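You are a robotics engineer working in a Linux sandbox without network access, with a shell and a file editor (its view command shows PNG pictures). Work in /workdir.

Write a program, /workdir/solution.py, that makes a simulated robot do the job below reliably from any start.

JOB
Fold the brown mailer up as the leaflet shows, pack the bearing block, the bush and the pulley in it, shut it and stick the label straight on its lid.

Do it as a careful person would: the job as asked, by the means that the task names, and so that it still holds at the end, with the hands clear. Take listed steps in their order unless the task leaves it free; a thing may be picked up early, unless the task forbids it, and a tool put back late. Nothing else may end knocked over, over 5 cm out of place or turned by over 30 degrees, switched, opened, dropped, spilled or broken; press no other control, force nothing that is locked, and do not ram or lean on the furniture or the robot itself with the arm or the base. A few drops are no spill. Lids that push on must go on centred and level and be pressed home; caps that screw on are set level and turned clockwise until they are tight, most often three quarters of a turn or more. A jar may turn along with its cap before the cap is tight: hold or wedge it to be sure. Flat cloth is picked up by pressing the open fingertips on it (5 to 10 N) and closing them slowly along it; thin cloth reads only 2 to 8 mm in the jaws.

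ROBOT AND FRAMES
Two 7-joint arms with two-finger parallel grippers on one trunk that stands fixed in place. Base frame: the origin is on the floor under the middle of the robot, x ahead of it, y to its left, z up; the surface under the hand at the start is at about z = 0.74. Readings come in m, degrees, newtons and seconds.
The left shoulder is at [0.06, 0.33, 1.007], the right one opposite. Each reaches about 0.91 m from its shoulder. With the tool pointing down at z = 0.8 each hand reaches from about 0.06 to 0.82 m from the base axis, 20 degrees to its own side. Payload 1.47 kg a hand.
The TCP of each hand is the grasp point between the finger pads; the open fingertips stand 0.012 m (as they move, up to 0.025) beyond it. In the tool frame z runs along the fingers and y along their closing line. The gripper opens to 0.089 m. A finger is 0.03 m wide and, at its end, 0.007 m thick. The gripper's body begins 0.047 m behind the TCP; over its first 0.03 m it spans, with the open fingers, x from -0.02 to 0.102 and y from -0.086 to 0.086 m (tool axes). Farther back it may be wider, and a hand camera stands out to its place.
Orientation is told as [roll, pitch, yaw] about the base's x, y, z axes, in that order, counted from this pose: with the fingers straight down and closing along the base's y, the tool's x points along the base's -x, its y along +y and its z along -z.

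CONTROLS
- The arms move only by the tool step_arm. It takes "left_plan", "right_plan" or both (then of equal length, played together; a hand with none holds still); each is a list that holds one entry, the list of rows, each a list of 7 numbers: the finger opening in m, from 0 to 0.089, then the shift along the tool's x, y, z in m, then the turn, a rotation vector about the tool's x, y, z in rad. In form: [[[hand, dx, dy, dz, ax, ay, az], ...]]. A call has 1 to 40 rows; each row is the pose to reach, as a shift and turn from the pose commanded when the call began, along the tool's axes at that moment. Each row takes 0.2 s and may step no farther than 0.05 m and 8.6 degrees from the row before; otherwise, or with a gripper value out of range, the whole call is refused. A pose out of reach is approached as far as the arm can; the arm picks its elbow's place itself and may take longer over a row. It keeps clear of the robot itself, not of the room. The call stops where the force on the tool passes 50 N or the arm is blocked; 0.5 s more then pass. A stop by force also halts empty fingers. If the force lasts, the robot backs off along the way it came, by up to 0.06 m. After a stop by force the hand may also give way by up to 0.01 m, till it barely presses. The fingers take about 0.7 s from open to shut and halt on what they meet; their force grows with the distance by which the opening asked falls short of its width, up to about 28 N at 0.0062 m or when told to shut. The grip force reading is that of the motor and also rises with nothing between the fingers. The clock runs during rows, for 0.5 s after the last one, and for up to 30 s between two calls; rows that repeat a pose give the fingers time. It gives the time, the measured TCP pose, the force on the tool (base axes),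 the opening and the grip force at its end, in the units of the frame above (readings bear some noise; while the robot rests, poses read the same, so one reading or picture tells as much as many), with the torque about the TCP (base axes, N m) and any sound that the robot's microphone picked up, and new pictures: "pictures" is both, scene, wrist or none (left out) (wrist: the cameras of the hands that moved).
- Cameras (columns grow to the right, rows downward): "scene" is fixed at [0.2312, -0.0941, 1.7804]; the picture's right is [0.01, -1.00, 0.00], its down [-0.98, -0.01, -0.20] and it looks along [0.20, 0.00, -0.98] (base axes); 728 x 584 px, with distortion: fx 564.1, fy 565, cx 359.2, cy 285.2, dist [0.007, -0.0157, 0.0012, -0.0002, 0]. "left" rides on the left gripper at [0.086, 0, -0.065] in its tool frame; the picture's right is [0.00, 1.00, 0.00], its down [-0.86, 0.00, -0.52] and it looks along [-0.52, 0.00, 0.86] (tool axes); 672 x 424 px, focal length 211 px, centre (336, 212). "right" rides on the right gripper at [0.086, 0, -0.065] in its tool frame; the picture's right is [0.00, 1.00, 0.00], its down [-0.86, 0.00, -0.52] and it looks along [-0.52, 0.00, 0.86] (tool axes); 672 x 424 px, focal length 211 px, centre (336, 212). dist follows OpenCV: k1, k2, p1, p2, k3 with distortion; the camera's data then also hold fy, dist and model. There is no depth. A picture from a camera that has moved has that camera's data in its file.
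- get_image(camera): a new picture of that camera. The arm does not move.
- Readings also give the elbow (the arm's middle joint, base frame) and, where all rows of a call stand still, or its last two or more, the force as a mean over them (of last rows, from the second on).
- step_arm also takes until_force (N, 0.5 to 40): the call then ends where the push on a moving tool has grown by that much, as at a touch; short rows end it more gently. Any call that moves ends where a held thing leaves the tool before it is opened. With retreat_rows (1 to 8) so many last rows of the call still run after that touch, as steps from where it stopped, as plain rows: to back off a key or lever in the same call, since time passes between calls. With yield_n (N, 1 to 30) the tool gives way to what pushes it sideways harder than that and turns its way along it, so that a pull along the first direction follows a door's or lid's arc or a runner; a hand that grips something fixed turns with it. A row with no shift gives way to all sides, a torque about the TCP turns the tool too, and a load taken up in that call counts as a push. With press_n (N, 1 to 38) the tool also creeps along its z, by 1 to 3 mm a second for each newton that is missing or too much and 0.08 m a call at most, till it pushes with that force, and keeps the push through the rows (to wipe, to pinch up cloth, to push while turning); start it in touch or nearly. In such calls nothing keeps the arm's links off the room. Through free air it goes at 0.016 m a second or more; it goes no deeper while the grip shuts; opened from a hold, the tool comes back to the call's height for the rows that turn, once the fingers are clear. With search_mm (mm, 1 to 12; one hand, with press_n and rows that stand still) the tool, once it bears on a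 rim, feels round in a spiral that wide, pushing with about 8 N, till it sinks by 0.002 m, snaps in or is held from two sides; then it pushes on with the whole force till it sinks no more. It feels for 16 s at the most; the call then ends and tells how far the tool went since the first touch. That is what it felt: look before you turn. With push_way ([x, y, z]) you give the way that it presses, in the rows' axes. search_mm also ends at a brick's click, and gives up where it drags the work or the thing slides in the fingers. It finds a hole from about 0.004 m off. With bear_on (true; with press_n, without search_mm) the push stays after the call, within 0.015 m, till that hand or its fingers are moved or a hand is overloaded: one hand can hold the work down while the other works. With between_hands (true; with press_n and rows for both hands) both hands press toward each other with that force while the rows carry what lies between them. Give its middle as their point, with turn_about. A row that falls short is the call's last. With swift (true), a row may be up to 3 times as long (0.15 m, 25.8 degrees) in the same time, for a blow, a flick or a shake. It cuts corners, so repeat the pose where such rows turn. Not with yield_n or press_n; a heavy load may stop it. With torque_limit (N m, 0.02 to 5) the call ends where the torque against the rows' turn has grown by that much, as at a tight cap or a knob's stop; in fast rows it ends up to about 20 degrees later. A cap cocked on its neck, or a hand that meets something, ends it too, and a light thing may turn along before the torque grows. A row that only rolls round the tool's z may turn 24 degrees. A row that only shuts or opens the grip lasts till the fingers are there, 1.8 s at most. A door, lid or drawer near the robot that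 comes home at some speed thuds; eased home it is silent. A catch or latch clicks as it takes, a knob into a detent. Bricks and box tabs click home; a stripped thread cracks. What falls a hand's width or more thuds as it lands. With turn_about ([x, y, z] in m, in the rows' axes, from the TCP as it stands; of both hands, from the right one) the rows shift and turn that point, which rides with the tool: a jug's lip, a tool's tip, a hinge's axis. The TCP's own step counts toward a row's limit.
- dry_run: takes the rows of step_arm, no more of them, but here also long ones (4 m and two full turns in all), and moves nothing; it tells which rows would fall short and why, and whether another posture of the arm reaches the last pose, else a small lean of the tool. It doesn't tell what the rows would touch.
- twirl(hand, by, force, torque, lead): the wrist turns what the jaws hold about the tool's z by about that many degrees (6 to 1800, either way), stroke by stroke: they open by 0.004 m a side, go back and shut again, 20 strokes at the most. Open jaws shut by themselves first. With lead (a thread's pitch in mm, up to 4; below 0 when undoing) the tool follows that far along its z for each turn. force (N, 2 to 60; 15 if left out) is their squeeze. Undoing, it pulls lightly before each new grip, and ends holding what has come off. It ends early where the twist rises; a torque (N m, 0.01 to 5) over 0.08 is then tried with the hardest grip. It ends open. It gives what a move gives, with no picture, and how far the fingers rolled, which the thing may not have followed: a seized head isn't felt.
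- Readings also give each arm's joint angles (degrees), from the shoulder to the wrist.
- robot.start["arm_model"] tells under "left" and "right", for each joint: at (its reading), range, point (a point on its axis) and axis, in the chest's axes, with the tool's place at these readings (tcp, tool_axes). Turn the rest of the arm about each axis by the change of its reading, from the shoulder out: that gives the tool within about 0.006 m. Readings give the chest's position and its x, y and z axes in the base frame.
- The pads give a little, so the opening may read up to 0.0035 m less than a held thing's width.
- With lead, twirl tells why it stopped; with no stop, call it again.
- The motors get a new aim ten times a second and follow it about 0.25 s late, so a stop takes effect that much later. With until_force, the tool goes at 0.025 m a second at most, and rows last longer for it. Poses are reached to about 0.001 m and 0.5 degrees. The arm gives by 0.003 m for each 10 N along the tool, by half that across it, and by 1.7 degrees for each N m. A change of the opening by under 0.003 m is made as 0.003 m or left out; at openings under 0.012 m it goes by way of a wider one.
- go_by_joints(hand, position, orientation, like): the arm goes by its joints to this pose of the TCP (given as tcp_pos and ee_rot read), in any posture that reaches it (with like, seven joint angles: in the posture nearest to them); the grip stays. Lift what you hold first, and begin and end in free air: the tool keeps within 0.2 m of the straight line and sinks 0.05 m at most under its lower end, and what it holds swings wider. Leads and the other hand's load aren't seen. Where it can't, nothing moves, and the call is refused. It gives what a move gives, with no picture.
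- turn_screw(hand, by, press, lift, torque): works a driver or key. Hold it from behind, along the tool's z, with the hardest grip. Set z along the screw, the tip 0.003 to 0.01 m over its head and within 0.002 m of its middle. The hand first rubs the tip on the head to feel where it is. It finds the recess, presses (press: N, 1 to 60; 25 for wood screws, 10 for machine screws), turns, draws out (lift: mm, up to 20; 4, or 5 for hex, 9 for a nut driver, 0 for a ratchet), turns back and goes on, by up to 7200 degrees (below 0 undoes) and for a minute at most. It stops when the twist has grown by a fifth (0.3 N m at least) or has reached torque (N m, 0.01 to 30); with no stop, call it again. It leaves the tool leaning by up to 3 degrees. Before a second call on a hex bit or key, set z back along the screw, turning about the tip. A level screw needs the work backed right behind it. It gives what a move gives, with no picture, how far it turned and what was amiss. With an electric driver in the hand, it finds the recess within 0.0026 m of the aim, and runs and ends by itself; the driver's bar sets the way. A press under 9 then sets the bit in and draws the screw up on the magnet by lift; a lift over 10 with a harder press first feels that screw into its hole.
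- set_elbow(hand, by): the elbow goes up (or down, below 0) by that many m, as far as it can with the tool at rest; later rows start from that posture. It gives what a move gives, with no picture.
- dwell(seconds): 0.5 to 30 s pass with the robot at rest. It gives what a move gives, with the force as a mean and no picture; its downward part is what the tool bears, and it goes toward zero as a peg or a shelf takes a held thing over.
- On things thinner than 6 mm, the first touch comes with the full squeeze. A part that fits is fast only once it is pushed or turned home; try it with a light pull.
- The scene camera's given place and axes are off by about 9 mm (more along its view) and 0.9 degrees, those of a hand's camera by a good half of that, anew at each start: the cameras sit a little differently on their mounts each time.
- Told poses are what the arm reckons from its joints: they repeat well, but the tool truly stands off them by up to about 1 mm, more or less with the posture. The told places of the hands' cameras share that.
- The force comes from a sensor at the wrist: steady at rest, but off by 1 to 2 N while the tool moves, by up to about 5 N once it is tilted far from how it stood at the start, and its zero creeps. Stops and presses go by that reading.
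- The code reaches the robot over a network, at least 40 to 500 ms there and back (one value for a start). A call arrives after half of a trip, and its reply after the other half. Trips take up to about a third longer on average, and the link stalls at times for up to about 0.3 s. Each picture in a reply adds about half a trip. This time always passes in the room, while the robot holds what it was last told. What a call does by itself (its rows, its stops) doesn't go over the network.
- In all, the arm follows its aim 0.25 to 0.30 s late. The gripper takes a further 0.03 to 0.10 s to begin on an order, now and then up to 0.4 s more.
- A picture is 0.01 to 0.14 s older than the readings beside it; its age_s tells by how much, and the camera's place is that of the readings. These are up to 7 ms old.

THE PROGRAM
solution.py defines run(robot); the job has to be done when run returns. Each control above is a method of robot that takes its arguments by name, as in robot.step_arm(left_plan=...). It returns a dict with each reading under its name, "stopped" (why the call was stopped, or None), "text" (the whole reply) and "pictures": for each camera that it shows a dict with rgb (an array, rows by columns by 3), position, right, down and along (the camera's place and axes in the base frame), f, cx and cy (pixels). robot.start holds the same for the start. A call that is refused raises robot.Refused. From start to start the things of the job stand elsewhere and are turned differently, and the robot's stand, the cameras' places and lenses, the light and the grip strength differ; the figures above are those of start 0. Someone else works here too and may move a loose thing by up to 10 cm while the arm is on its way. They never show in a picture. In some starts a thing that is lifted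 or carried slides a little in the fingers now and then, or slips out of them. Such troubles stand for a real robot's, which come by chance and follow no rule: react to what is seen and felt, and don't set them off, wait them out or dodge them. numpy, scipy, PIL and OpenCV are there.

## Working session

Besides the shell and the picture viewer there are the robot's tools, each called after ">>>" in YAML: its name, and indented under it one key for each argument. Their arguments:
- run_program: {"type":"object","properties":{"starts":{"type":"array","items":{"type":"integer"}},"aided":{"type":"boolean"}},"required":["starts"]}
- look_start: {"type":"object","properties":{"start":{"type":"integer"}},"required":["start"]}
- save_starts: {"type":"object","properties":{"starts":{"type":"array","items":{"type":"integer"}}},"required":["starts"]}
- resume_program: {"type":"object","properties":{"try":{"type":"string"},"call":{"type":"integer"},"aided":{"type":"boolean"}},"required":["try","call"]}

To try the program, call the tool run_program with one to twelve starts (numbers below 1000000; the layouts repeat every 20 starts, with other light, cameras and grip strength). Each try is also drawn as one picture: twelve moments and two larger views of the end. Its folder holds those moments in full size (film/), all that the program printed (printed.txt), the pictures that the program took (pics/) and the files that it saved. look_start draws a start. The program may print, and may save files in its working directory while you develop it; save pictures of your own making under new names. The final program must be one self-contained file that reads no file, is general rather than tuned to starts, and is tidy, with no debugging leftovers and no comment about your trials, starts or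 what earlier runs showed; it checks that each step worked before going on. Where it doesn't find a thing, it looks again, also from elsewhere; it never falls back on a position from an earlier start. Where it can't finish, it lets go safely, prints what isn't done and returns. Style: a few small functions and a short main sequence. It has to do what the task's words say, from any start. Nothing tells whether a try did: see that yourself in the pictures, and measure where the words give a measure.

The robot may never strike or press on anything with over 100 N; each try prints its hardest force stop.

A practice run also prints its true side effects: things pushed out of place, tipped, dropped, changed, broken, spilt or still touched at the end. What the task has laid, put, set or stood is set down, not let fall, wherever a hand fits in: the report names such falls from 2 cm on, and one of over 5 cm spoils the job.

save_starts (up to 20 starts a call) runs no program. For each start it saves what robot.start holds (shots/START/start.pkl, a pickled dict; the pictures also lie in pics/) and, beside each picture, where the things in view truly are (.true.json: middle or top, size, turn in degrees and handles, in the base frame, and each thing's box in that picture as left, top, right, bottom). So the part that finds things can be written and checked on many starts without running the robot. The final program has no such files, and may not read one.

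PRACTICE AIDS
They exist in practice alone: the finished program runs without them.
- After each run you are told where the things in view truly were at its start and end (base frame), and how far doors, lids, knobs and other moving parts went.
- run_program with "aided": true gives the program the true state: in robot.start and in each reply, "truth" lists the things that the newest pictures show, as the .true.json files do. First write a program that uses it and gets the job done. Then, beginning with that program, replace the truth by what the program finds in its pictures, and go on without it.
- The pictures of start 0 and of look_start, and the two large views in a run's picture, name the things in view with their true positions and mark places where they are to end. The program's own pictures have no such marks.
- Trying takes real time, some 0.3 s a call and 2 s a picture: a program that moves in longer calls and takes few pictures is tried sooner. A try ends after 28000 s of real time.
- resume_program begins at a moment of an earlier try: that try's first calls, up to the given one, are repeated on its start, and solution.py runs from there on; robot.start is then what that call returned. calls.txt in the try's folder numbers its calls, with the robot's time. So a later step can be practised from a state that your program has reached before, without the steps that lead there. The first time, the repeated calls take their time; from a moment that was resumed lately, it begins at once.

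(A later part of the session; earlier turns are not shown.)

View /workdir/pics/all0.png

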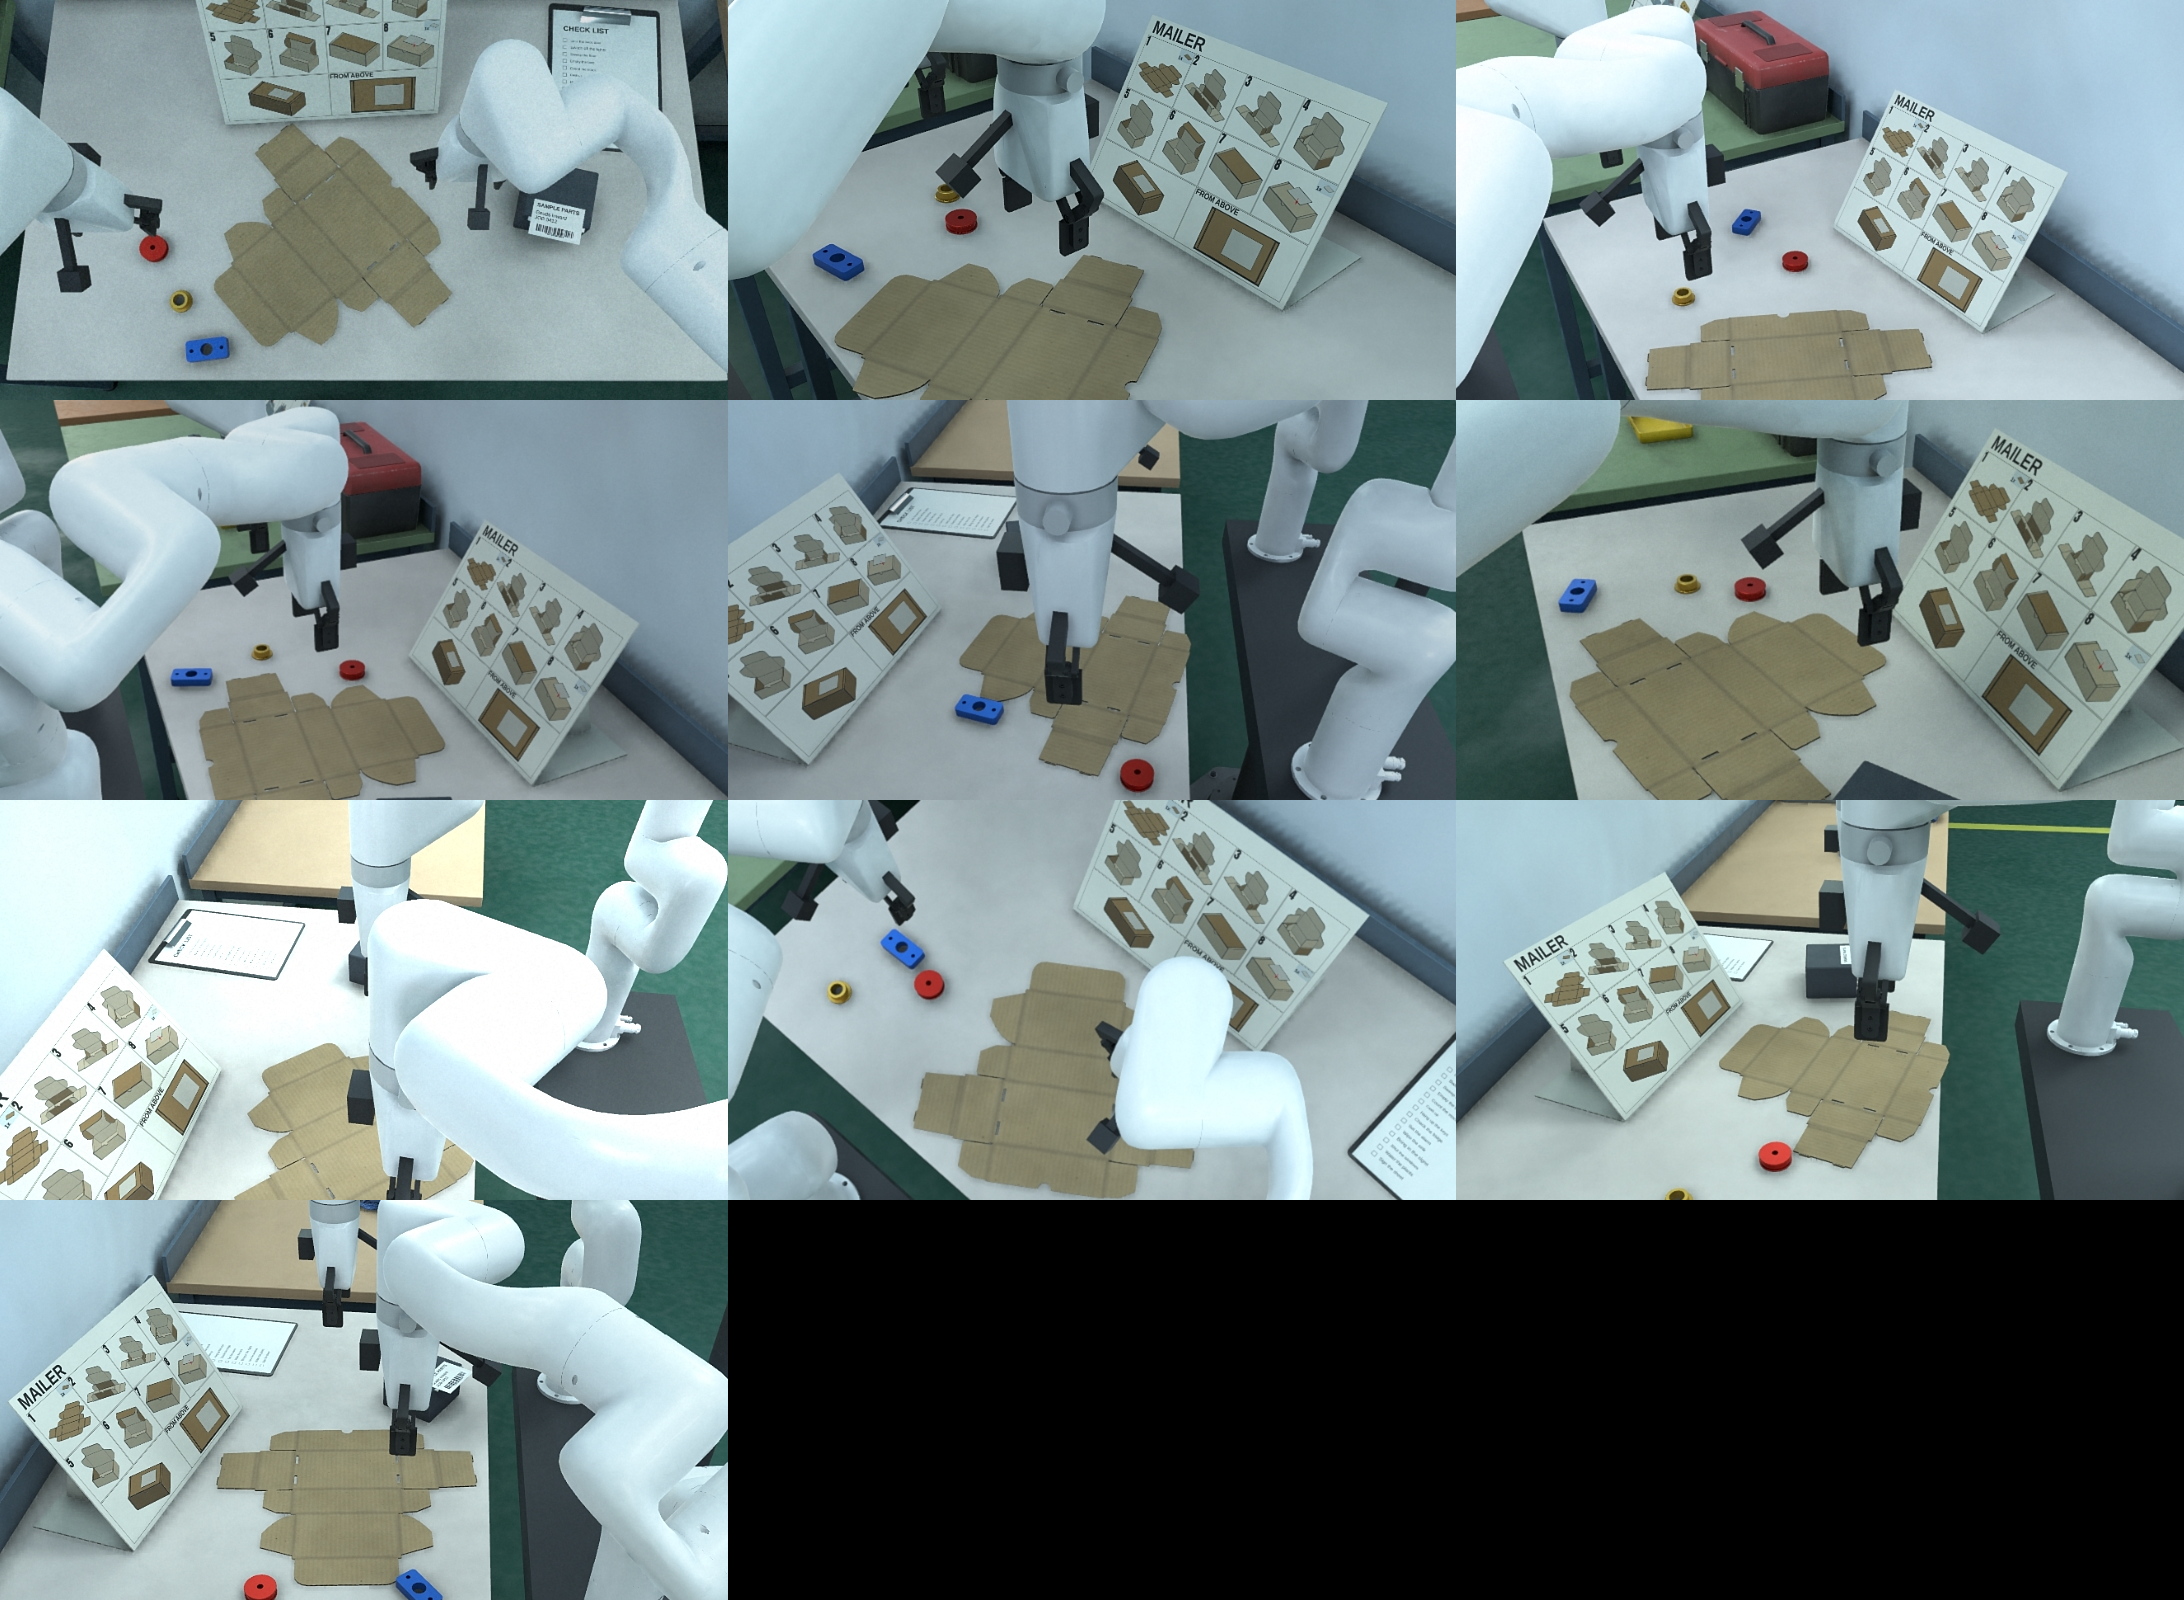

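View /workdir/pics/all1.png

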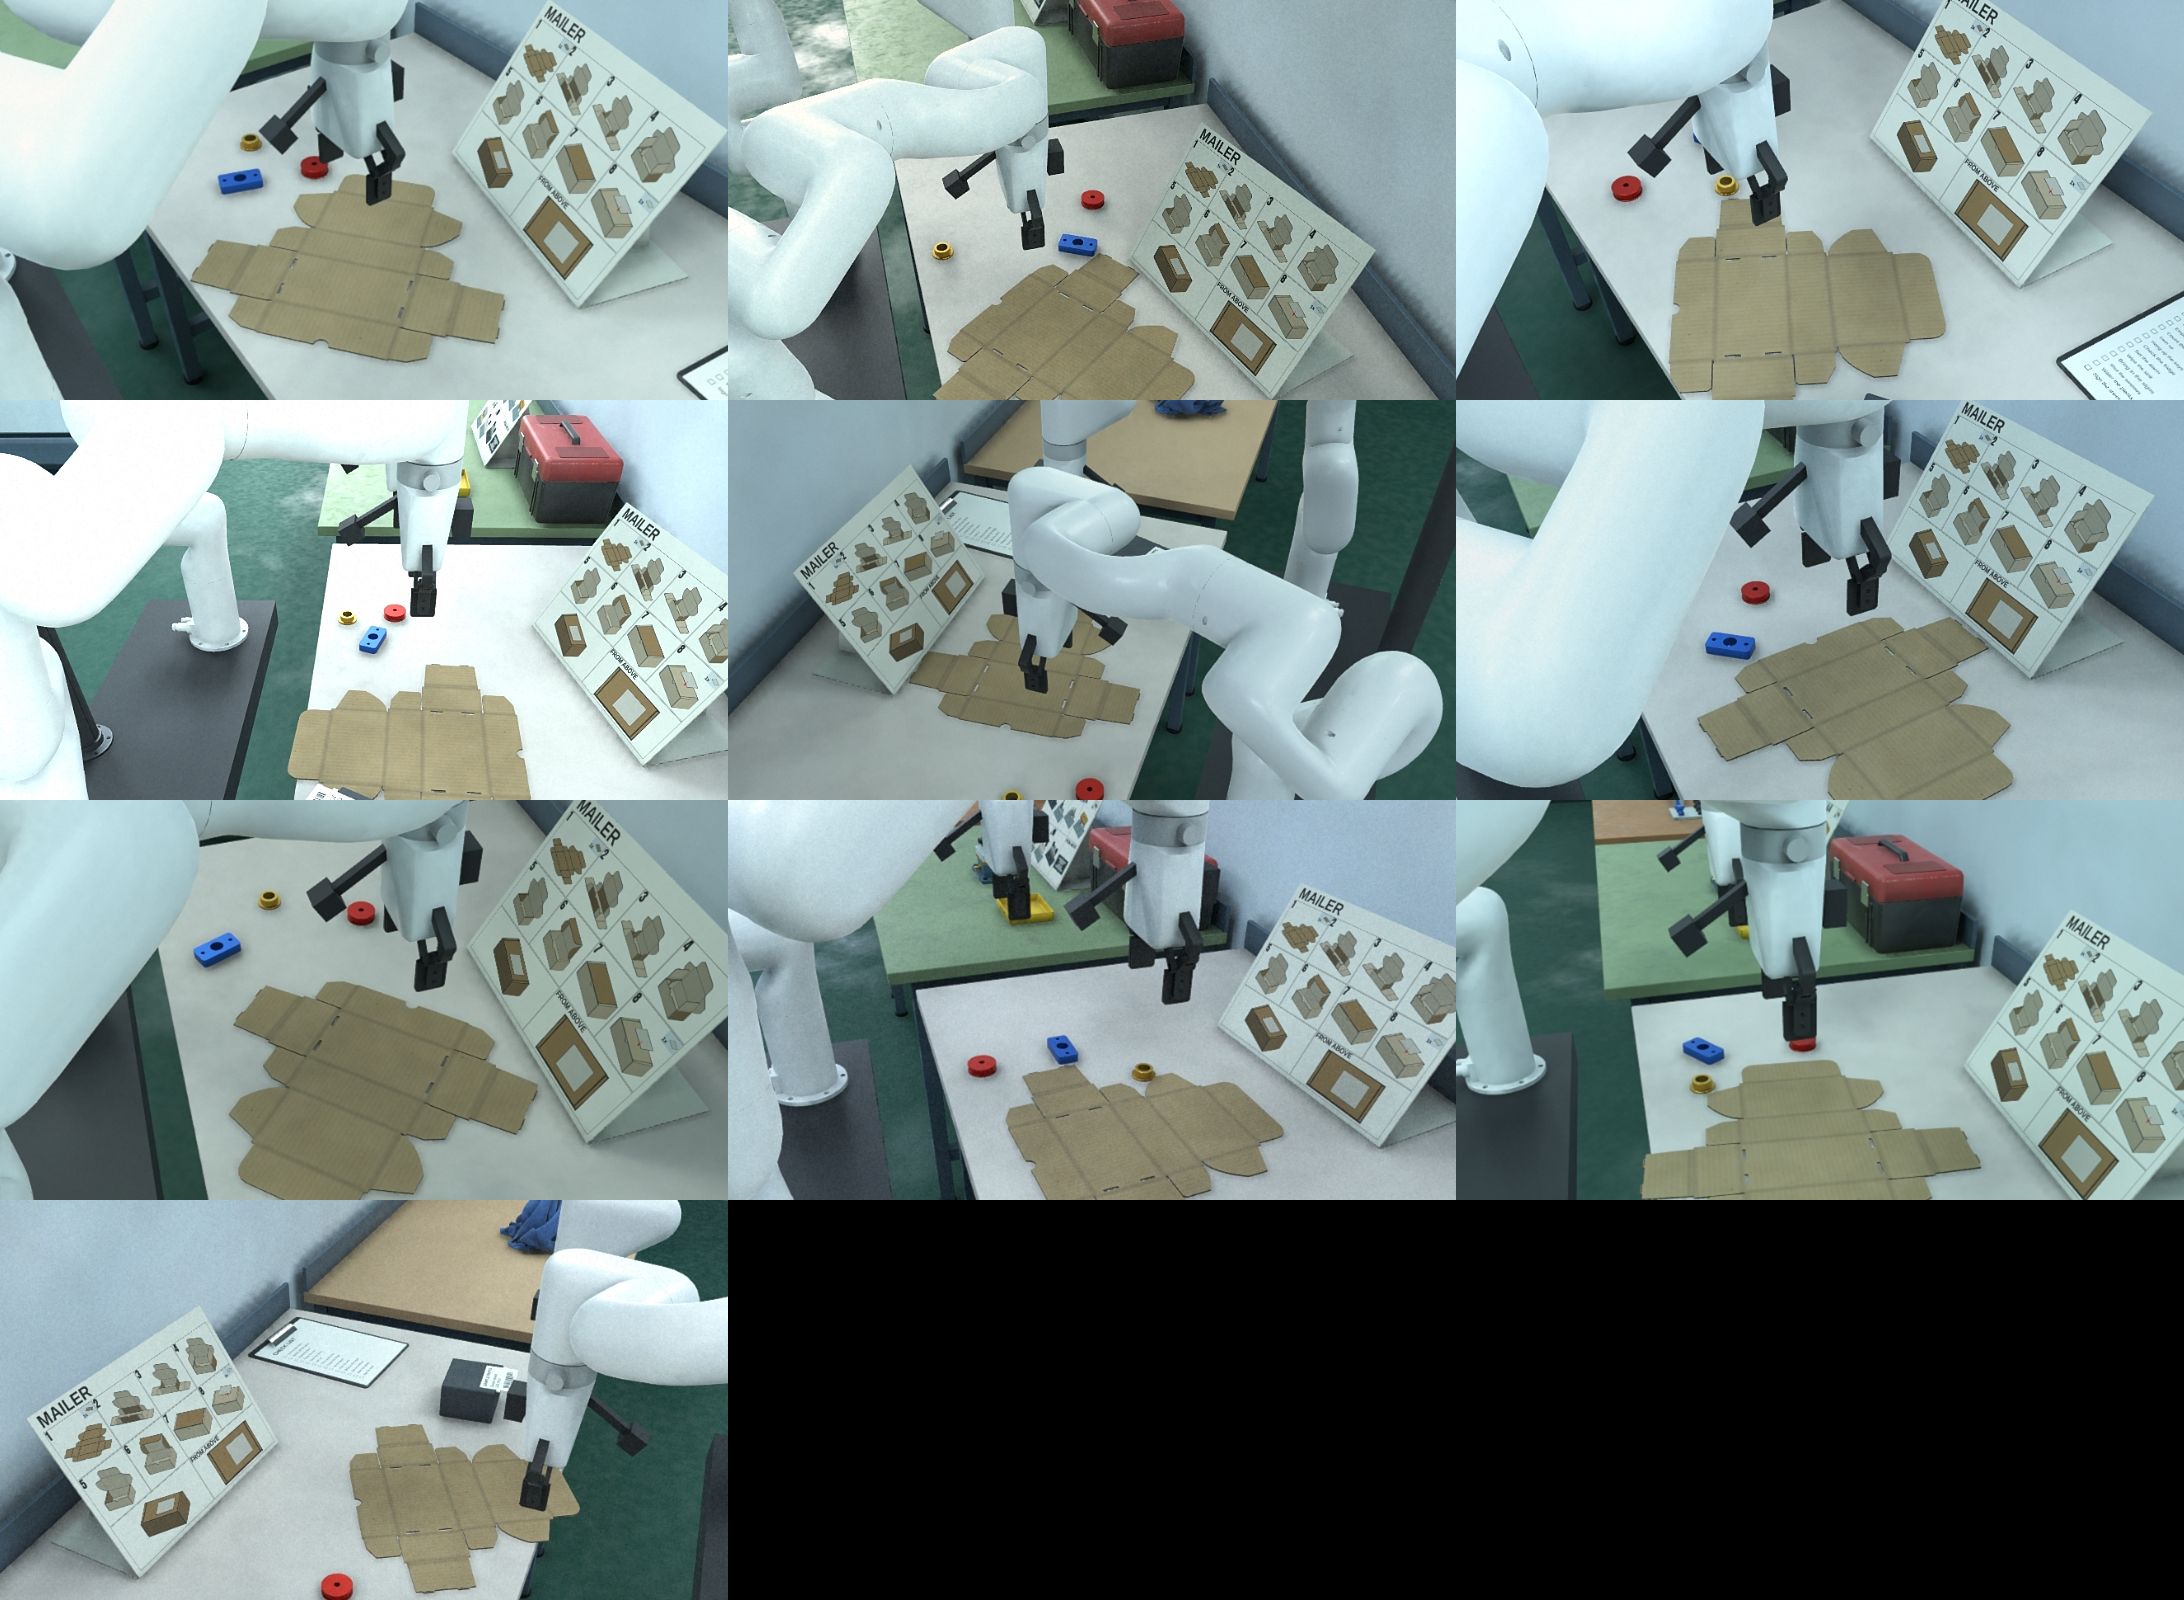

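```bash
cd /workdir; cat > tab.py <<'E'
import json,pickle,glob
import numpy as np
for s in range(20):
    T={}
    for f in glob.glob(f'shots/{s}/pics/*.true.json'):
        for t in json.load(open(f))['things']: T[t['name']]=t
    d=pickle.load(open(f'shots/{s}/start.pkl','rb'))
    def f(n):
        t=T.get(n)
        return '-' if not t else f"{t['centre']} {t['yaw']:.0f}"
    print(s,'M',f('brown mailer'),T.get('brown mailer',{}).get('size'),T.get('brown mailer inside',{}).get('size'),'| B',f('bearing block'),'| u',f('bush'),'| P',f('pulley'),'| L',f('label'),'| F',f('label feeder'))
    print('    ',d['left_tcp_pos'],d['right_tcp_pos'],d['chest position'],d['pictures']['scene']['position'],d['pictures']['scene']['f'],d['pictures']['left']['f'],d['pictures']['right']['f'],d['pictures']['left']['rgb'].shape, [T[n]['size'] for n in ('bearing block','bush','pulley','label') if n in T])
names=set()
for f in glob.glob('shots/*/pics/*.true.json'):
    for t in json.load(open(f))['things']: names.add(t['name'])
print(names)
E
python3 tab.py
```

```text
0 M [0.572, -0.072, 0.741] 42 [0.196, 0.108, 0.003] [0.152, 0.081] | B [0.329, 0.185, 0.748] -83 | u [0.418, 0.24, 0.748] 10 | P [0.518, 0.296, 0.748] -79 | L [0.547, -0.437, 0.815] -103 | F [0.596, -0.449, 0.777] -103
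     [0.4623, 0.2267, 1.0712] [0.5604, -0.2459, 0.9844] [0.0, -0.0001, 1.0072] [ 0.2312 -0.0941  1.7804] 564.1 211.1 211.1 (424, 672, 3) [[0.074, 0.038, 0.016], [0.042, 0.042, 0.016], [0.05, 0.05, 0.016], [0.09, 0.066, 0.0]]
1 M [0.484, -0.053, 0.741] 29 [0.196, 0.108, 0.003] [0.152, 0.081] | B [0.358, 0.299, 0.748] 106 | u [0.582, 0.371, 0.748] 116 | P [0.556, 0.282, 0.748] 98 | L [0.542, -0.422, 0.815] -76 | F -
     [0.4788, 0.2226, 1.0075] [0.4499, -0.1068, 1.002] [0.0002, -0.0002, 1.0069] [ 0.0661 -0.6715  1.4554] 792.1 211.1 211.1 (424, 672, 3) [[0.074, 0.038, 0.016], [0.042, 0.042, 0.016], [0.05, 0.05, 0.016], [0.09, 0.066, 0.0]]
2 M [0.572, 0.009, 0.741] 157 [0.196, 0.108, 0.003] [0.152, 0.081] | B [0.687, 0.416, 0.748] 42 | u [0.48, 0.245, 0.748] -42 | P [0.708, 0.242, 0.748] -138 | L [0.603, -0.288, 0.815] -111 | F -
     [0.3846, 0.2576, 1.0647] [0.38, -0.0954, 1.0842] [0.0, 0.0, 1.007] [ 0.1192 -0.8703  1.6122] 792.1 211.1 211.1 (424, 672, 3) [[0.074, 0.038, 0.016], [0.042, 0.042, 0.016], [0.05, 0.05, 0.016], [0.09, 0.066, 0.0]]
3 M [0.386, -0.068, 0.741] -94 [0.196, 0.108, 0.003] [0.152, 0.081] | B [0.295, 0.192, 0.748] 160 | u [0.443, 0.233, 0.748] -167 | P [0.587, 0.106, 0.748] 22 | L [0.448, -0.363, 0.815] -109 | F -
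     [0.429, 0.1735, 1.0247] [0.4214, -0.1917, 1.0479] [0.0002, 0.0002, 1.0069] [ 0.1344 -1.0661  1.5936] 792.1 211.1 211.1 (424, 672, 3) [[0.074, 0.038, 0.016], [0.042, 0.042, 0.016], [0.05, 0.05, 0.016], [0.09, 0.066, 0.0]]
4 M [0.404, 0.135, 0.741] -104 [0.196, 0.108, 0.003] [0.152, 0.081] | B [0.618, 0.259, 0.748] -12 | u [0.514, 0.471, 0.748] -173 | P [0.353, 0.366, 0.748] 162 | L [0.559, -0.231, 0.815] -73 | F [0.607, -0.217, 0.777] -73
     [0.4307, 0.4745, 1.0681] [0.4622, -0.0252, 0.9788] [-0.0001, 0.0, 1.007] [0.3738 0.874  1.4163] 550.8 211.1 211.1 (424, 672, 3) [[0.074, 0.038, 0.016], [0.042, 0.042, 0.016], [0.05, 0.05, 0.016], [0.09, 0.066, 0.0]]
5 M [0.485, -0.012, 0.741] -73 [0.196, 0.108, 0.003] [0.152, 0.081] | B [0.387, 0.309, 0.748] -117 | u [0.554, 0.287, 0.748] 137 | P [0.643, 0.234, 0.748] -88 | L [0.573, -0.361, 0.815] -52 | F [0.612, -0.33, 0.777] -52
     [0.4372, 0.305, 1.0473] [0.621, -0.2037, 0.9829] [0.0001, -0.0001, 1.0072] [ 0.3442 -0.804   1.4105] 792.1 211.1 211.1 (424, 672, 3) [[0.074, 0.038, 0.016], [0.042, 0.042, 0.016], [0.05, 0.05, 0.016], [0.09, 0.066, 0.0]]
6 M [0.453, 0.035, 0.741] -140 [0.196, 0.108, 0.003] [0.152, 0.081] | B [0.381, 0.26, 0.748] -55 | u [0.471, 0.285, 0.748] -31 | P [0.623, 0.231, 0.748] 140 | L [0.443, -0.448, 0.815] -106 | F -
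     [0.3783, 0.2665, 1.0803] [0.4532, -0.0942, 1.0412] [0.0001, -0.0001, 1.007] [0.3673 0.5715 1.5539] 586.8 211.1 211.1 (424, 672, 3) [[0.074, 0.038, 0.016], [0.042, 0.042, 0.016], [0.05, 0.05, 0.016], [0.09, 0.066, 0.0]]
7 M [0.413, 0.143, 0.741] -58 [0.196, 0.108, 0.003] [0.152, 0.081] | B [0.47, 0.55, 0.748] -89 | u [0.34, 0.579, 0.748] -97 | P [0.451, 0.467, 0.748] 1 | L [0.407, -0.296, 0.815] -68 | F -
     [0.4456, 0.4595, 1.0601] [0.4626, 0.0145, 1.0805] [-0.0002, 0.0, 1.0071] [ 0.257  -0.0556  1.8401] 688.5 211.1 211.1 (424, 672, 3) [[0.074, 0.038, 0.016], [0.042, 0.042, 0.016], [0.05, 0.05, 0.016], [0.09, 0.066, 0.0]]
8 M [0.448, -0.14, 0.741] -103 [0.196, 0.108, 0.003] [0.152, 0.081] | B [0.615, 0.338, 0.748] 77 | u [0.685, 0.202, 0.748] -19 | P [0.569, 0.095, 0.748] -25 | L [0.522, -0.477, 0.815] -80 | F [0.571, -0.468, 0.777] -80
     [0.4214, 0.1918, 1.0822] [0.5043, -0.3204, 0.9995] [-0.0, -0.0, 1.007] [0.3734 0.7172 1.3848] 600.7 211.1 211.1 (424, 672, 3) [[0.074, 0.038, 0.016], [0.042, 0.042, 0.016], [0.05, 0.05, 0.016], [0.09, 0.066, 0.0]]
9 M [0.481, -0.018, 0.741] 7 [0.196, 0.108, 0.003] [0.152, 0.081] | B [0.335, 0.265, 0.748] -49 | u [0.349, 0.419, 0.748] -90 | P [0.576, 0.288, 0.748] -41 | L [0.31, -0.226, 0.815] -118 | F [0.354, -0.25, 0.777] -118
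     [0.365, 0.2837, 1.0799] [0.499, -0.0704, 1.0435] [0.0001, -0.0001, 1.0069] [0.3275 1.075  1.6564] 792.1 211.1 211.1 (424, 672, 3) [[0.074, 0.038, 0.016], [0.042, 0.042, 0.016], [0.05, 0.05, 0.016], [0.09, 0.066, 0.0]]
10 M [0.51, -0.021, 0.741] -50 [0.196, 0.108, 0.003] [0.152, 0.081] | B [0.502, 0.297, 0.748] 163 | u [0.575, 0.398, 0.748] 177 | P [0.629, 0.259, 0.748] 34 | L [0.432, -0.435, 0.815] -96 | F -
     [0.399, 0.2346, 1.0573] [0.4822, -0.092, 1.0044] [-0.0001, 0.0001, 1.0069] [ 0.1232 -0.6504  1.4868] 706.5 211.1 211.1 (424, 672, 3) [[0.074, 0.038, 0.016], [0.042, 0.042, 0.016], [0.05, 0.05, 0.016], [0.09, 0.066, 0.0]]
11 M [0.422, 0.001, 0.741] -145 [0.196, 0.108, 0.003] [0.152, 0.081] | B [0.544, 0.201, 0.748] 149 | u [0.281, 0.262, 0.748] -123 | P [0.616, 0.336, 0.748] -85 | L [0.469, -0.401, 0.815] -66 | F -
     [0.4072, 0.2198, 1.0319] [0.3835, -0.0799, 1.066] [0.0002, 0.0001, 1.0071] [ 0.2069 -0.957   1.7847] 792.1 211.1 211.1 (424, 672, 3) [[0.074, 0.038, 0.016], [0.042, 0.042, 0.016], [0.05, 0.05, 0.016], [0.09, 0.066, 0.0]]
12 M [0.482, -0.031, 0.741] -120 [0.196, 0.108, 0.003] [0.152, 0.081] | B [0.622, 0.339, 0.748] 115 | u [0.578, 0.216, 0.748] 62 | P [0.433, 0.304, 0.748] -125 | L [0.448, -0.394, 0.815] -55 | F -
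     [0.406, 0.2216, 1.0531] [0.4478, -0.1137, 1.0534] [0.0003, 0.0, 1.007] [ 0.1913 -0.632   1.5584] 707.6 211.1 211.1 (424, 672, 3) [[0.074, 0.038, 0.016], [0.042, 0.042, 0.016], [0.05, 0.05, 0.016], [0.09, 0.066, 0.0]]
13 M [0.539, 0.003, 0.741] 87 [0.196, 0.108, 0.003] [0.152, 0.081] | B [0.393, 0.309, 0.748] 70 | u [0.334, 0.391, 0.748] 81 | P [0.44, 0.409, 0.748] 122 | L [0.331, -0.193, 0.815] -116 | F -
     [0.4434, 0.2974, 1.0441] [0.4633, -0.0082, 1.0702] [0.0001, -0.0001, 1.0069] [ 0.4063 -0.6831  1.4855] 587.0 211.1 211.1 (424, 672, 3) [[0.074, 0.038, 0.016], [0.042, 0.042, 0.016], [0.05, 0.05, 0.016], [0.09, 0.066, 0.0]]
14 M [0.552, 0.094, 0.741] -175 [0.196, 0.108, 0.003] [0.152, 0.081] | B [0.454, 0.525, 0.748] 24 | u [0.461, 0.366, 0.748] -88 | P [0.339, 0.305, 0.748] 75 | L [0.389, -0.309, 0.815] -108 | F -
     [0.3838, 0.3491, 1.0859] [0.5105, -0.0614, 1.0313] [0.0001, 0.0001, 1.0071] [0.0966 1.0226 1.7743] 730.7 211.1 211.1 (424, 672, 3) [[0.074, 0.038, 0.016], [0.042, 0.042, 0.016], [0.05, 0.05, 0.016], [0.09, 0.066, 0.0]]
15 M [0.573, 0.14, 0.741] -176 [0.196, 0.108, 0.003] [0.152, 0.081] | B [0.442, 0.297, 0.748] 139 | u [0.389, 0.485, 0.748] -39 | P [0.536, 0.415, 0.748] -47 | L [0.417, -0.259, 0.815] -124 | F -
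     [0.4619, 0.413, 0.9772] [0.4621, -0.0251, 1.0578] [0.0, 0.0, 1.0069] [ 0.1606 -0.5872  1.4683] 718.2 211.1 211.1 (424, 672, 3) [[0.074, 0.038, 0.016], [0.042, 0.042, 0.016], [0.05, 0.05, 0.016], [0.09, 0.066, 0.0]]
16 M [0.513, 0.027, 0.741] 136 [0.196, 0.108, 0.003] [0.152, 0.081] | B [0.321, 0.324, 0.748] 22 | u [0.435, 0.433, 0.748] 132 | P [0.582, 0.345, 0.748] -136 | L [0.416, -0.36, 0.815] -90 | F -
     [0.3787, 0.2668, 1.0851] [0.5011, -0.0952, 1.0475] [-0.0, 0.0, 1.0072] [ 0.2759 -0.6273  1.5332] 704.4 211.1 211.1 (424, 672, 3) [[0.074, 0.038, 0.016], [0.042, 0.042, 0.016], [0.05, 0.05, 0.016], [0.09, 0.066, 0.0]]
17 M [0.473, 0.022, 0.741] -86 [0.196, 0.108, 0.003] [0.152, 0.081] | B [0.496, 0.302, 0.748] 92 | u [0.608, 0.188, 0.748] 167 | P [0.346, 0.29, 0.748] -176 | L [0.515, -0.321, 0.815] -123 | F -
     [0.3993, 0.234, 1.0563] [0.494, -0.0844, 1.0636] [-0.0001, 0.0, 1.0072] [ 0.1852 -0.747   1.3848] 697.4 211.1 211.1 (424, 672, 3) [[0.074, 0.038, 0.016], [0.042, 0.042, 0.016], [0.05, 0.05, 0.016], [0.09, 0.066, 0.0]]
18 M [0.49, -0.035, 0.741] -7 [0.196, 0.108, 0.003] [0.152, 0.081] | B [0.387, 0.312, 0.748] -57 | u [0.37, 0.204, 0.748] 98 | P [0.563, 0.298, 0.748] 87 | L [0.507, -0.349, 0.815] -120 | F -
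     [0.4526, 0.2914, 1.0043] [0.4296, -0.1722, 1.0497] [-0.0001, -0.0, 1.0071] [ 0.2786 -0.815   1.3595] 723.9 211.1 211.1 (424, 672, 3) [[0.074, 0.038, 0.016], [0.042, 0.042, 0.016], [0.05, 0.05, 0.016], [0.09, 0.066, 0.0]]
19 M [0.647, -0.042, 0.741] 120 [0.196, 0.108, 0.003] [0.152, 0.081] | B [0.566, 0.269, 0.748] 114 | u [0.539, 0.378, 0.748] 115 | P [0.692, 0.225, 0.748] -62 | L [0.595, -0.381, 0.815] -84 | F -
     [0.4139, 0.2071, 1.0404] [0.4499, -0.1089, 1.015] [-0.0001, -0.0001, 1.007] [0.3263 0.983  1.6355] 764.2 211.1 211.1 (424, 672, 3) [[0.074, 0.038, 0.016], [0.042, 0.042, 0.016], [0.05, 0.05, 0.016], [0.09, 0.066, 0.0]]
{'brown mailer right outer wall', 'brown mailer left lid wing', 'brown mailer left outer wall', 'brown mailer right inner wall', 'brown mailer right lid wing', 'label', 'brown mailer', 'brown mailer inside', 'brown mailer left wall top', 'brown mailer back wall', 'brown mailer left inner wall', 'bush', 'brown mailer front wall', 'brown mailer right back ear', 'label feeder', 'brown mailer left back ear', 'pulley', 'brown mailer right wall top', 'brown mailer left front ear', 'bearing block', 'brown mailer tuck flap', 'brown mailer lid', 'brown mailer right front ear'}
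```

```bash
cd /workdir; cat > geo.py <<'E'
import json,pickle,glob
import numpy as np
from collections import defaultdict
A=defaultdict(lambda: defaultdict(list))
for s in range(20):
    T={}
    for f in glob.glob(f'shots/{s}/pics/*.true.json'):
        for t in json.load(open(f))['things']: T[t['name']]=t
    m=T['brown mailer']; c=np.array(m['centre']); 
    # refine yaw by regress
    a=np.radians(m['yaw']); 
    R=np.array([[np.cos(a),-np.sin(a),0],[np.sin(a),np.cos(a),0],[0,0,1]])
    for n,t in T.items():
        if n.startswith('brown'):
            for k in ('centre','pivot','top'):
                if k in t: A[n][k].append(R.T@(np.array(t[k])-c)*1000)
            if 'handles' in t: A[n]['handle'].append(R.T@(np.array(t['handles'][0])-c)*1000)
            if 'axis' in t: A[n]['axis'].append(R.T@np.array(t['axis'])); A[n]['so'].append(t['shut_open'])
for n in sorted(A):
    print(n,{k:(np.round(np.mean(v,0),1).tolist()) for k,v in A[n].items()},len(list(A[n].values())[0]))
E
python3 geo.py
python3 -c "
from PIL import Image
a=Image.open('shots/5/pics/000_scene.png').crop((410,20,728,400)).resize((318*4,380*4),Image.LANCZOS); a.save('pics/leaf5.png')
a=Image.open('shots/1/pics/000_scene.png').crop((350,0,670,320)).resize((320*4,320*4),Image.LANCZOS); a.save('pics/leaf1.png')
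"
```

```text
brown mailer {'centre': [0.0, 0.0, 0.0]} 20
brown mailer back wall {'centre': [0.0, 85.7, 0.0], 'pivot': [-0.0, 53.9, 0.0], 'axis': [1.0, 0.0, 0.0], 'so': [90.0, 0.0]} 19
brown mailer front wall {'centre': [-0.3, -85.3, 0.0], 'pivot': [-0.2, -54.1, 0.0], 'axis': [-1.0, 0.0, 0.0], 'so': [90.0, 0.0]} 9
brown mailer inside {'top': [-0.0, 3.8, 2.0]} 20
brown mailer left back ear {'centre': [-118.8, 84.4, 0.0], 'pivot': [-94.9, 86.3, 0.0], 'handle': [-136.9, 80.4, 0.0], 'axis': [0.0, 1.0, 0.0], 'so': [90.0, 0.0]} 10
brown mailer left front ear {'centre': [-118.7, -84.2, 0.0], 'pivot': [-94.9, -86.5, 0.0], 'handle': [-136.9, -80.5, 0.0], 'axis': [-0.0, 1.0, 0.0], 'so': [90.0, 0.0]} 10
brown mailer left inner wall {'centre': [-199.0, -0.3, 0.0], 'pivot': [-168.0, -0.2, 0.0], 'handle': [-222.4, -0.0, 0.0], 'axis': [-0.0, 1.0, 0.0], 'so': [90.0, 0.0]} 8
brown mailer left lid wing {'centre': [-110.5, 169.7, 0.0], 'pivot': [-87.2, 167.9, 0.0], 'handle': [-133.4, 180.1, 0.0], 'axis': [-0.0, 1.0, 0.0], 'so': [90.0, 0.0]} 7
brown mailer left outer wall {'centre': [-130.1, -0.2, 0.0], 'pivot': [-98.5, -0.2, 0.0], 'axis': [-0.0, 1.0, 0.0], 'so': [90.0, 0.0]} 10
brown mailer left wall top {'centre': [-164.9, -0.5, 0.0], 'pivot': [-161.4, -0.7, 0.0], 'axis': [-0.0, 1.0, 0.0], 'so': [90.0, 0.0]} 6
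brown mailer lid {'centre': [-0.1, 169.5, 0.0], 'pivot': [-0.0, 116.9, 0.0], 'axis': [1.0, 0.0, 0.0], 'so': [90.0, 0.0]} 13
brown mailer right back ear {'centre': [118.7, 84.1, 0.1], 'pivot': [94.8, 86.2, 0.0], 'handle': [136.9, 80.2, 0.1], 'axis': [0.0, -1.0, 0.0], 'so': [90.0, 0.0]} 16
brown mailer right front ear {'centre': [118.7, -84.1, 0.0], 'pivot': [94.8, -86.4, 0.0], 'handle': [136.9, -80.4, 0.0], 'axis': [-0.0, -1.0, 0.0], 'so': [90.0, 0.0]} 13
brown mailer right inner wall {'centre': [199.3, 0.1, 0.0], 'pivot': [168.3, -0.0, 0.0], 'handle': [222.5, 0.0, 0.0], 'axis': [0.0, -1.0, 0.0], 'so': [90.0, 0.0]} 16
brown mailer right lid wing {'centre': [110.2, 169.8, 0.1], 'pivot': [87.0, 167.9, 0.0], 'handle': [132.9, 180.2, 0.1], 'axis': [0.0, -1.0, 0.0], 'so': [90.0, 0.0]} 14
brown mailer right outer wall {'centre': [130.2, -0.1, 0.0], 'pivot': [98.2, -0.0, 0.0], 'axis': [0.0, -1.0, 0.0], 'so': [90.0, 0.0]} 16
brown mailer right wall top {'centre': [164.8, -0.0, 0.0], 'pivot': [161.4, 0.1, 0.0], 'axis': [0.0, -1.0, 0.0], 'so': [90.0, 0.0]} 16
brown mailer tuck flap {'centre': [0.1, 249.6, 0.0], 'pivot': [0.2, 221.5, 0.0], 'handle': [0.3, 269.6, 0.0], 'axis': [1.0, -0.0, 0.0], 'so': [90.0, 0.0]} 12
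```

View /workdir/pics/leaf1.png

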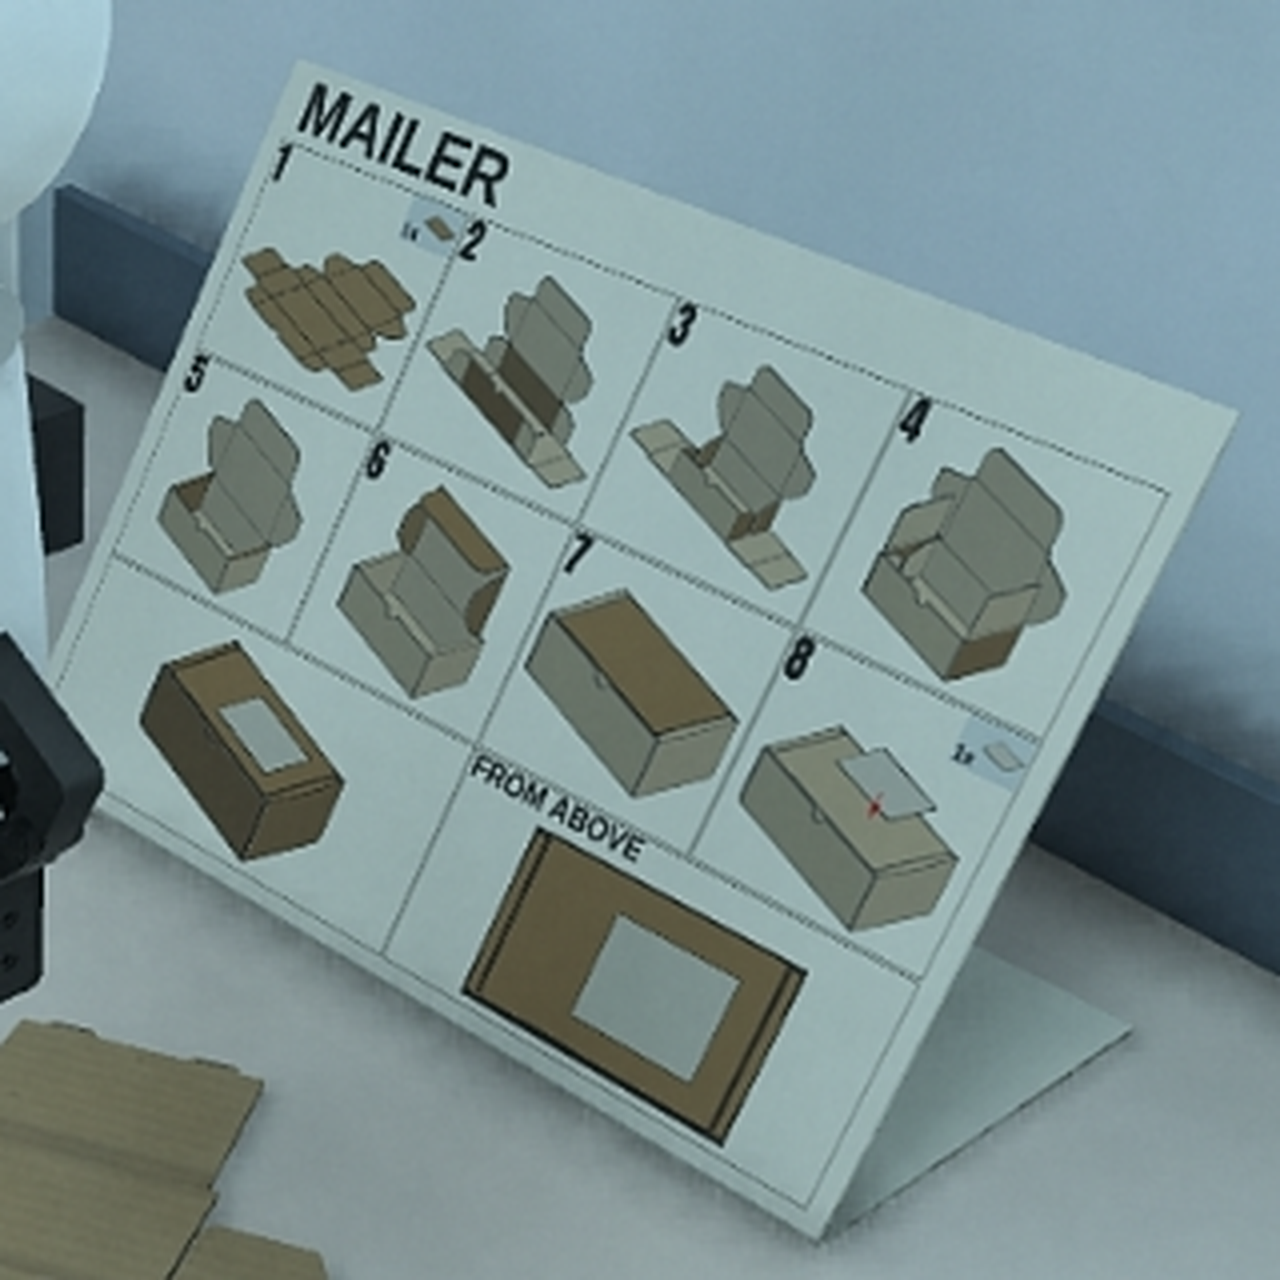

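```bash
cd /workdir; cat > rect.py <<'E'
import cv2, numpy as np
C={1:[(424.5,15),(659.5,102.5),(555,310.5),(353,199)],5:[(539,29),(762,160),(589,388),(391,238)],
 2:[(439,90),(611,175),(527,332),(378,226)],3:[(483,121),(639,223),(531,385),(409,259)],11:[(473,123),(647,247),(533,398),(402,260)],15:[(513,-10),(698,94),(575,278),(420,150)]}
out=[]
for s,c in C.items():
    im=cv2.imread(f'shots/{s}/pics/000_scene.png')
    H=cv2.getPerspectiveTransform(np.float32(c),np.float32([(0,0),(640,0),(640,560),(0,560)]))
    out.append(cv2.warpPerspective(im,H,(640,560),flags=cv2.INTER_CUBIC))
cv2.imwrite('pics/leafs.png',np.vstack([np.hstack(out[:3]),np.hstack(out[3:])]))
E
python3 rect.py
```

```text
(no output)
```

View /workdir/pics/leafs.png

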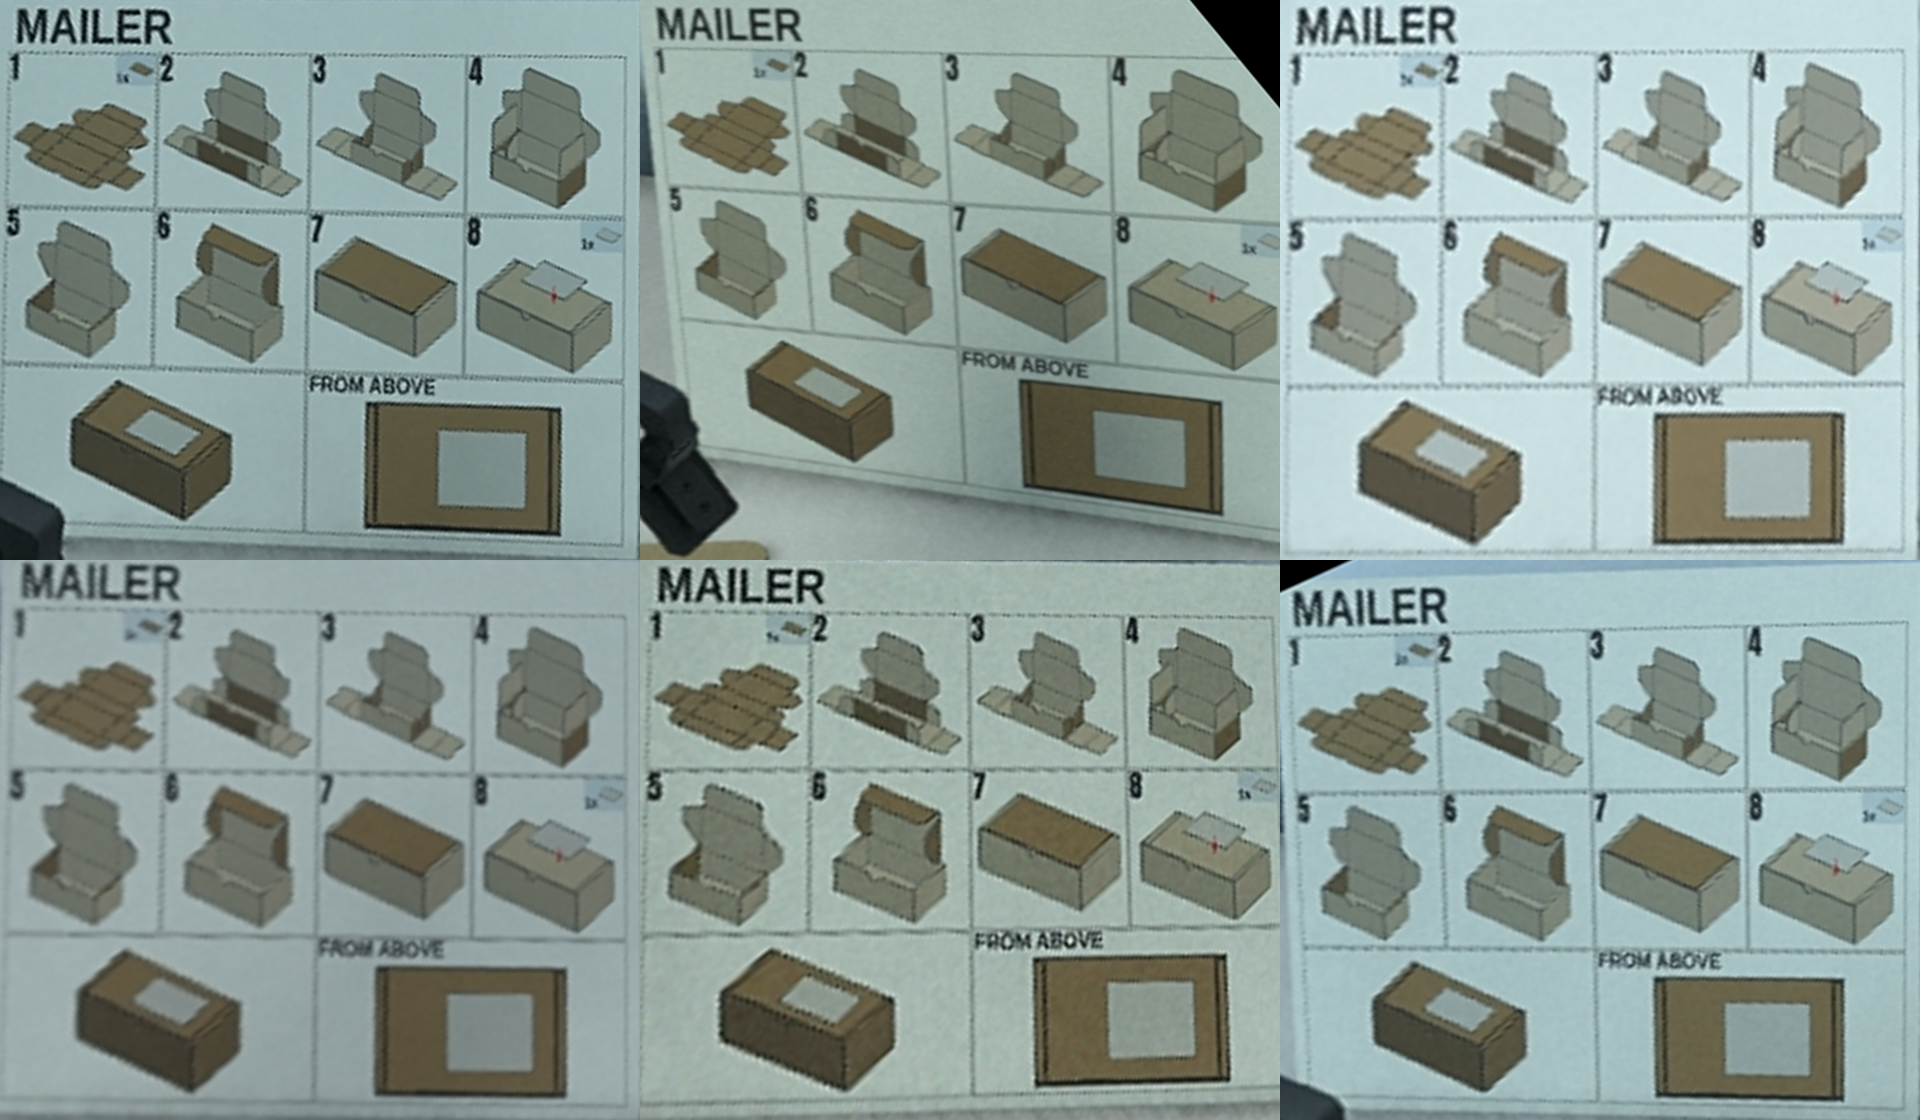

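>>> look_start:
  start: 9

```text
time: 0.0
left_tcp_pos: [0.365, 0.2837, 1.0799]
left_ee_rot: [0.2, -0.1, -0.4]
left_force: [0.0, 0.0, 0.0]
left_torque: [0.0, 0.0, 0.0]
left_opening: 0.0888
left_gripper_force: 0.2
left_joint angles: [79.8, -54.3, -41.6, 125.6, -33.3, 98.9, -133.8]
left_elbow: [0.0561, 0.5479, 1.21]
right_tcp_pos: [0.499, -0.0704, 1.0435]
right_ee_rot: [0.0, 0.0, 0.0]
right_force: [0.0, 0.0, 0.0]
right_torque: [0.0, 0.0, 0.0]
right_opening: 0.0888
right_gripper_force: 0.1
right_joint angles: [9.8, 6.4, 22.2, 97.2, -2.5, 76.9, -147.5]
right_elbow: [0.1371, -0.297, 1.2929]
chest position: [0.0001, -0.0001, 1.0069]
chest axes: [[1.0, 0.0004, 0.0], [-0.0004, 1.0, 0.0], [0.0, 0.0, 1.0]]
pictures: runs/002_start9/pics/000_scene.png, runs/002_start9/pics/000_right.png, runs/002_start9/pics/000_left.png
```

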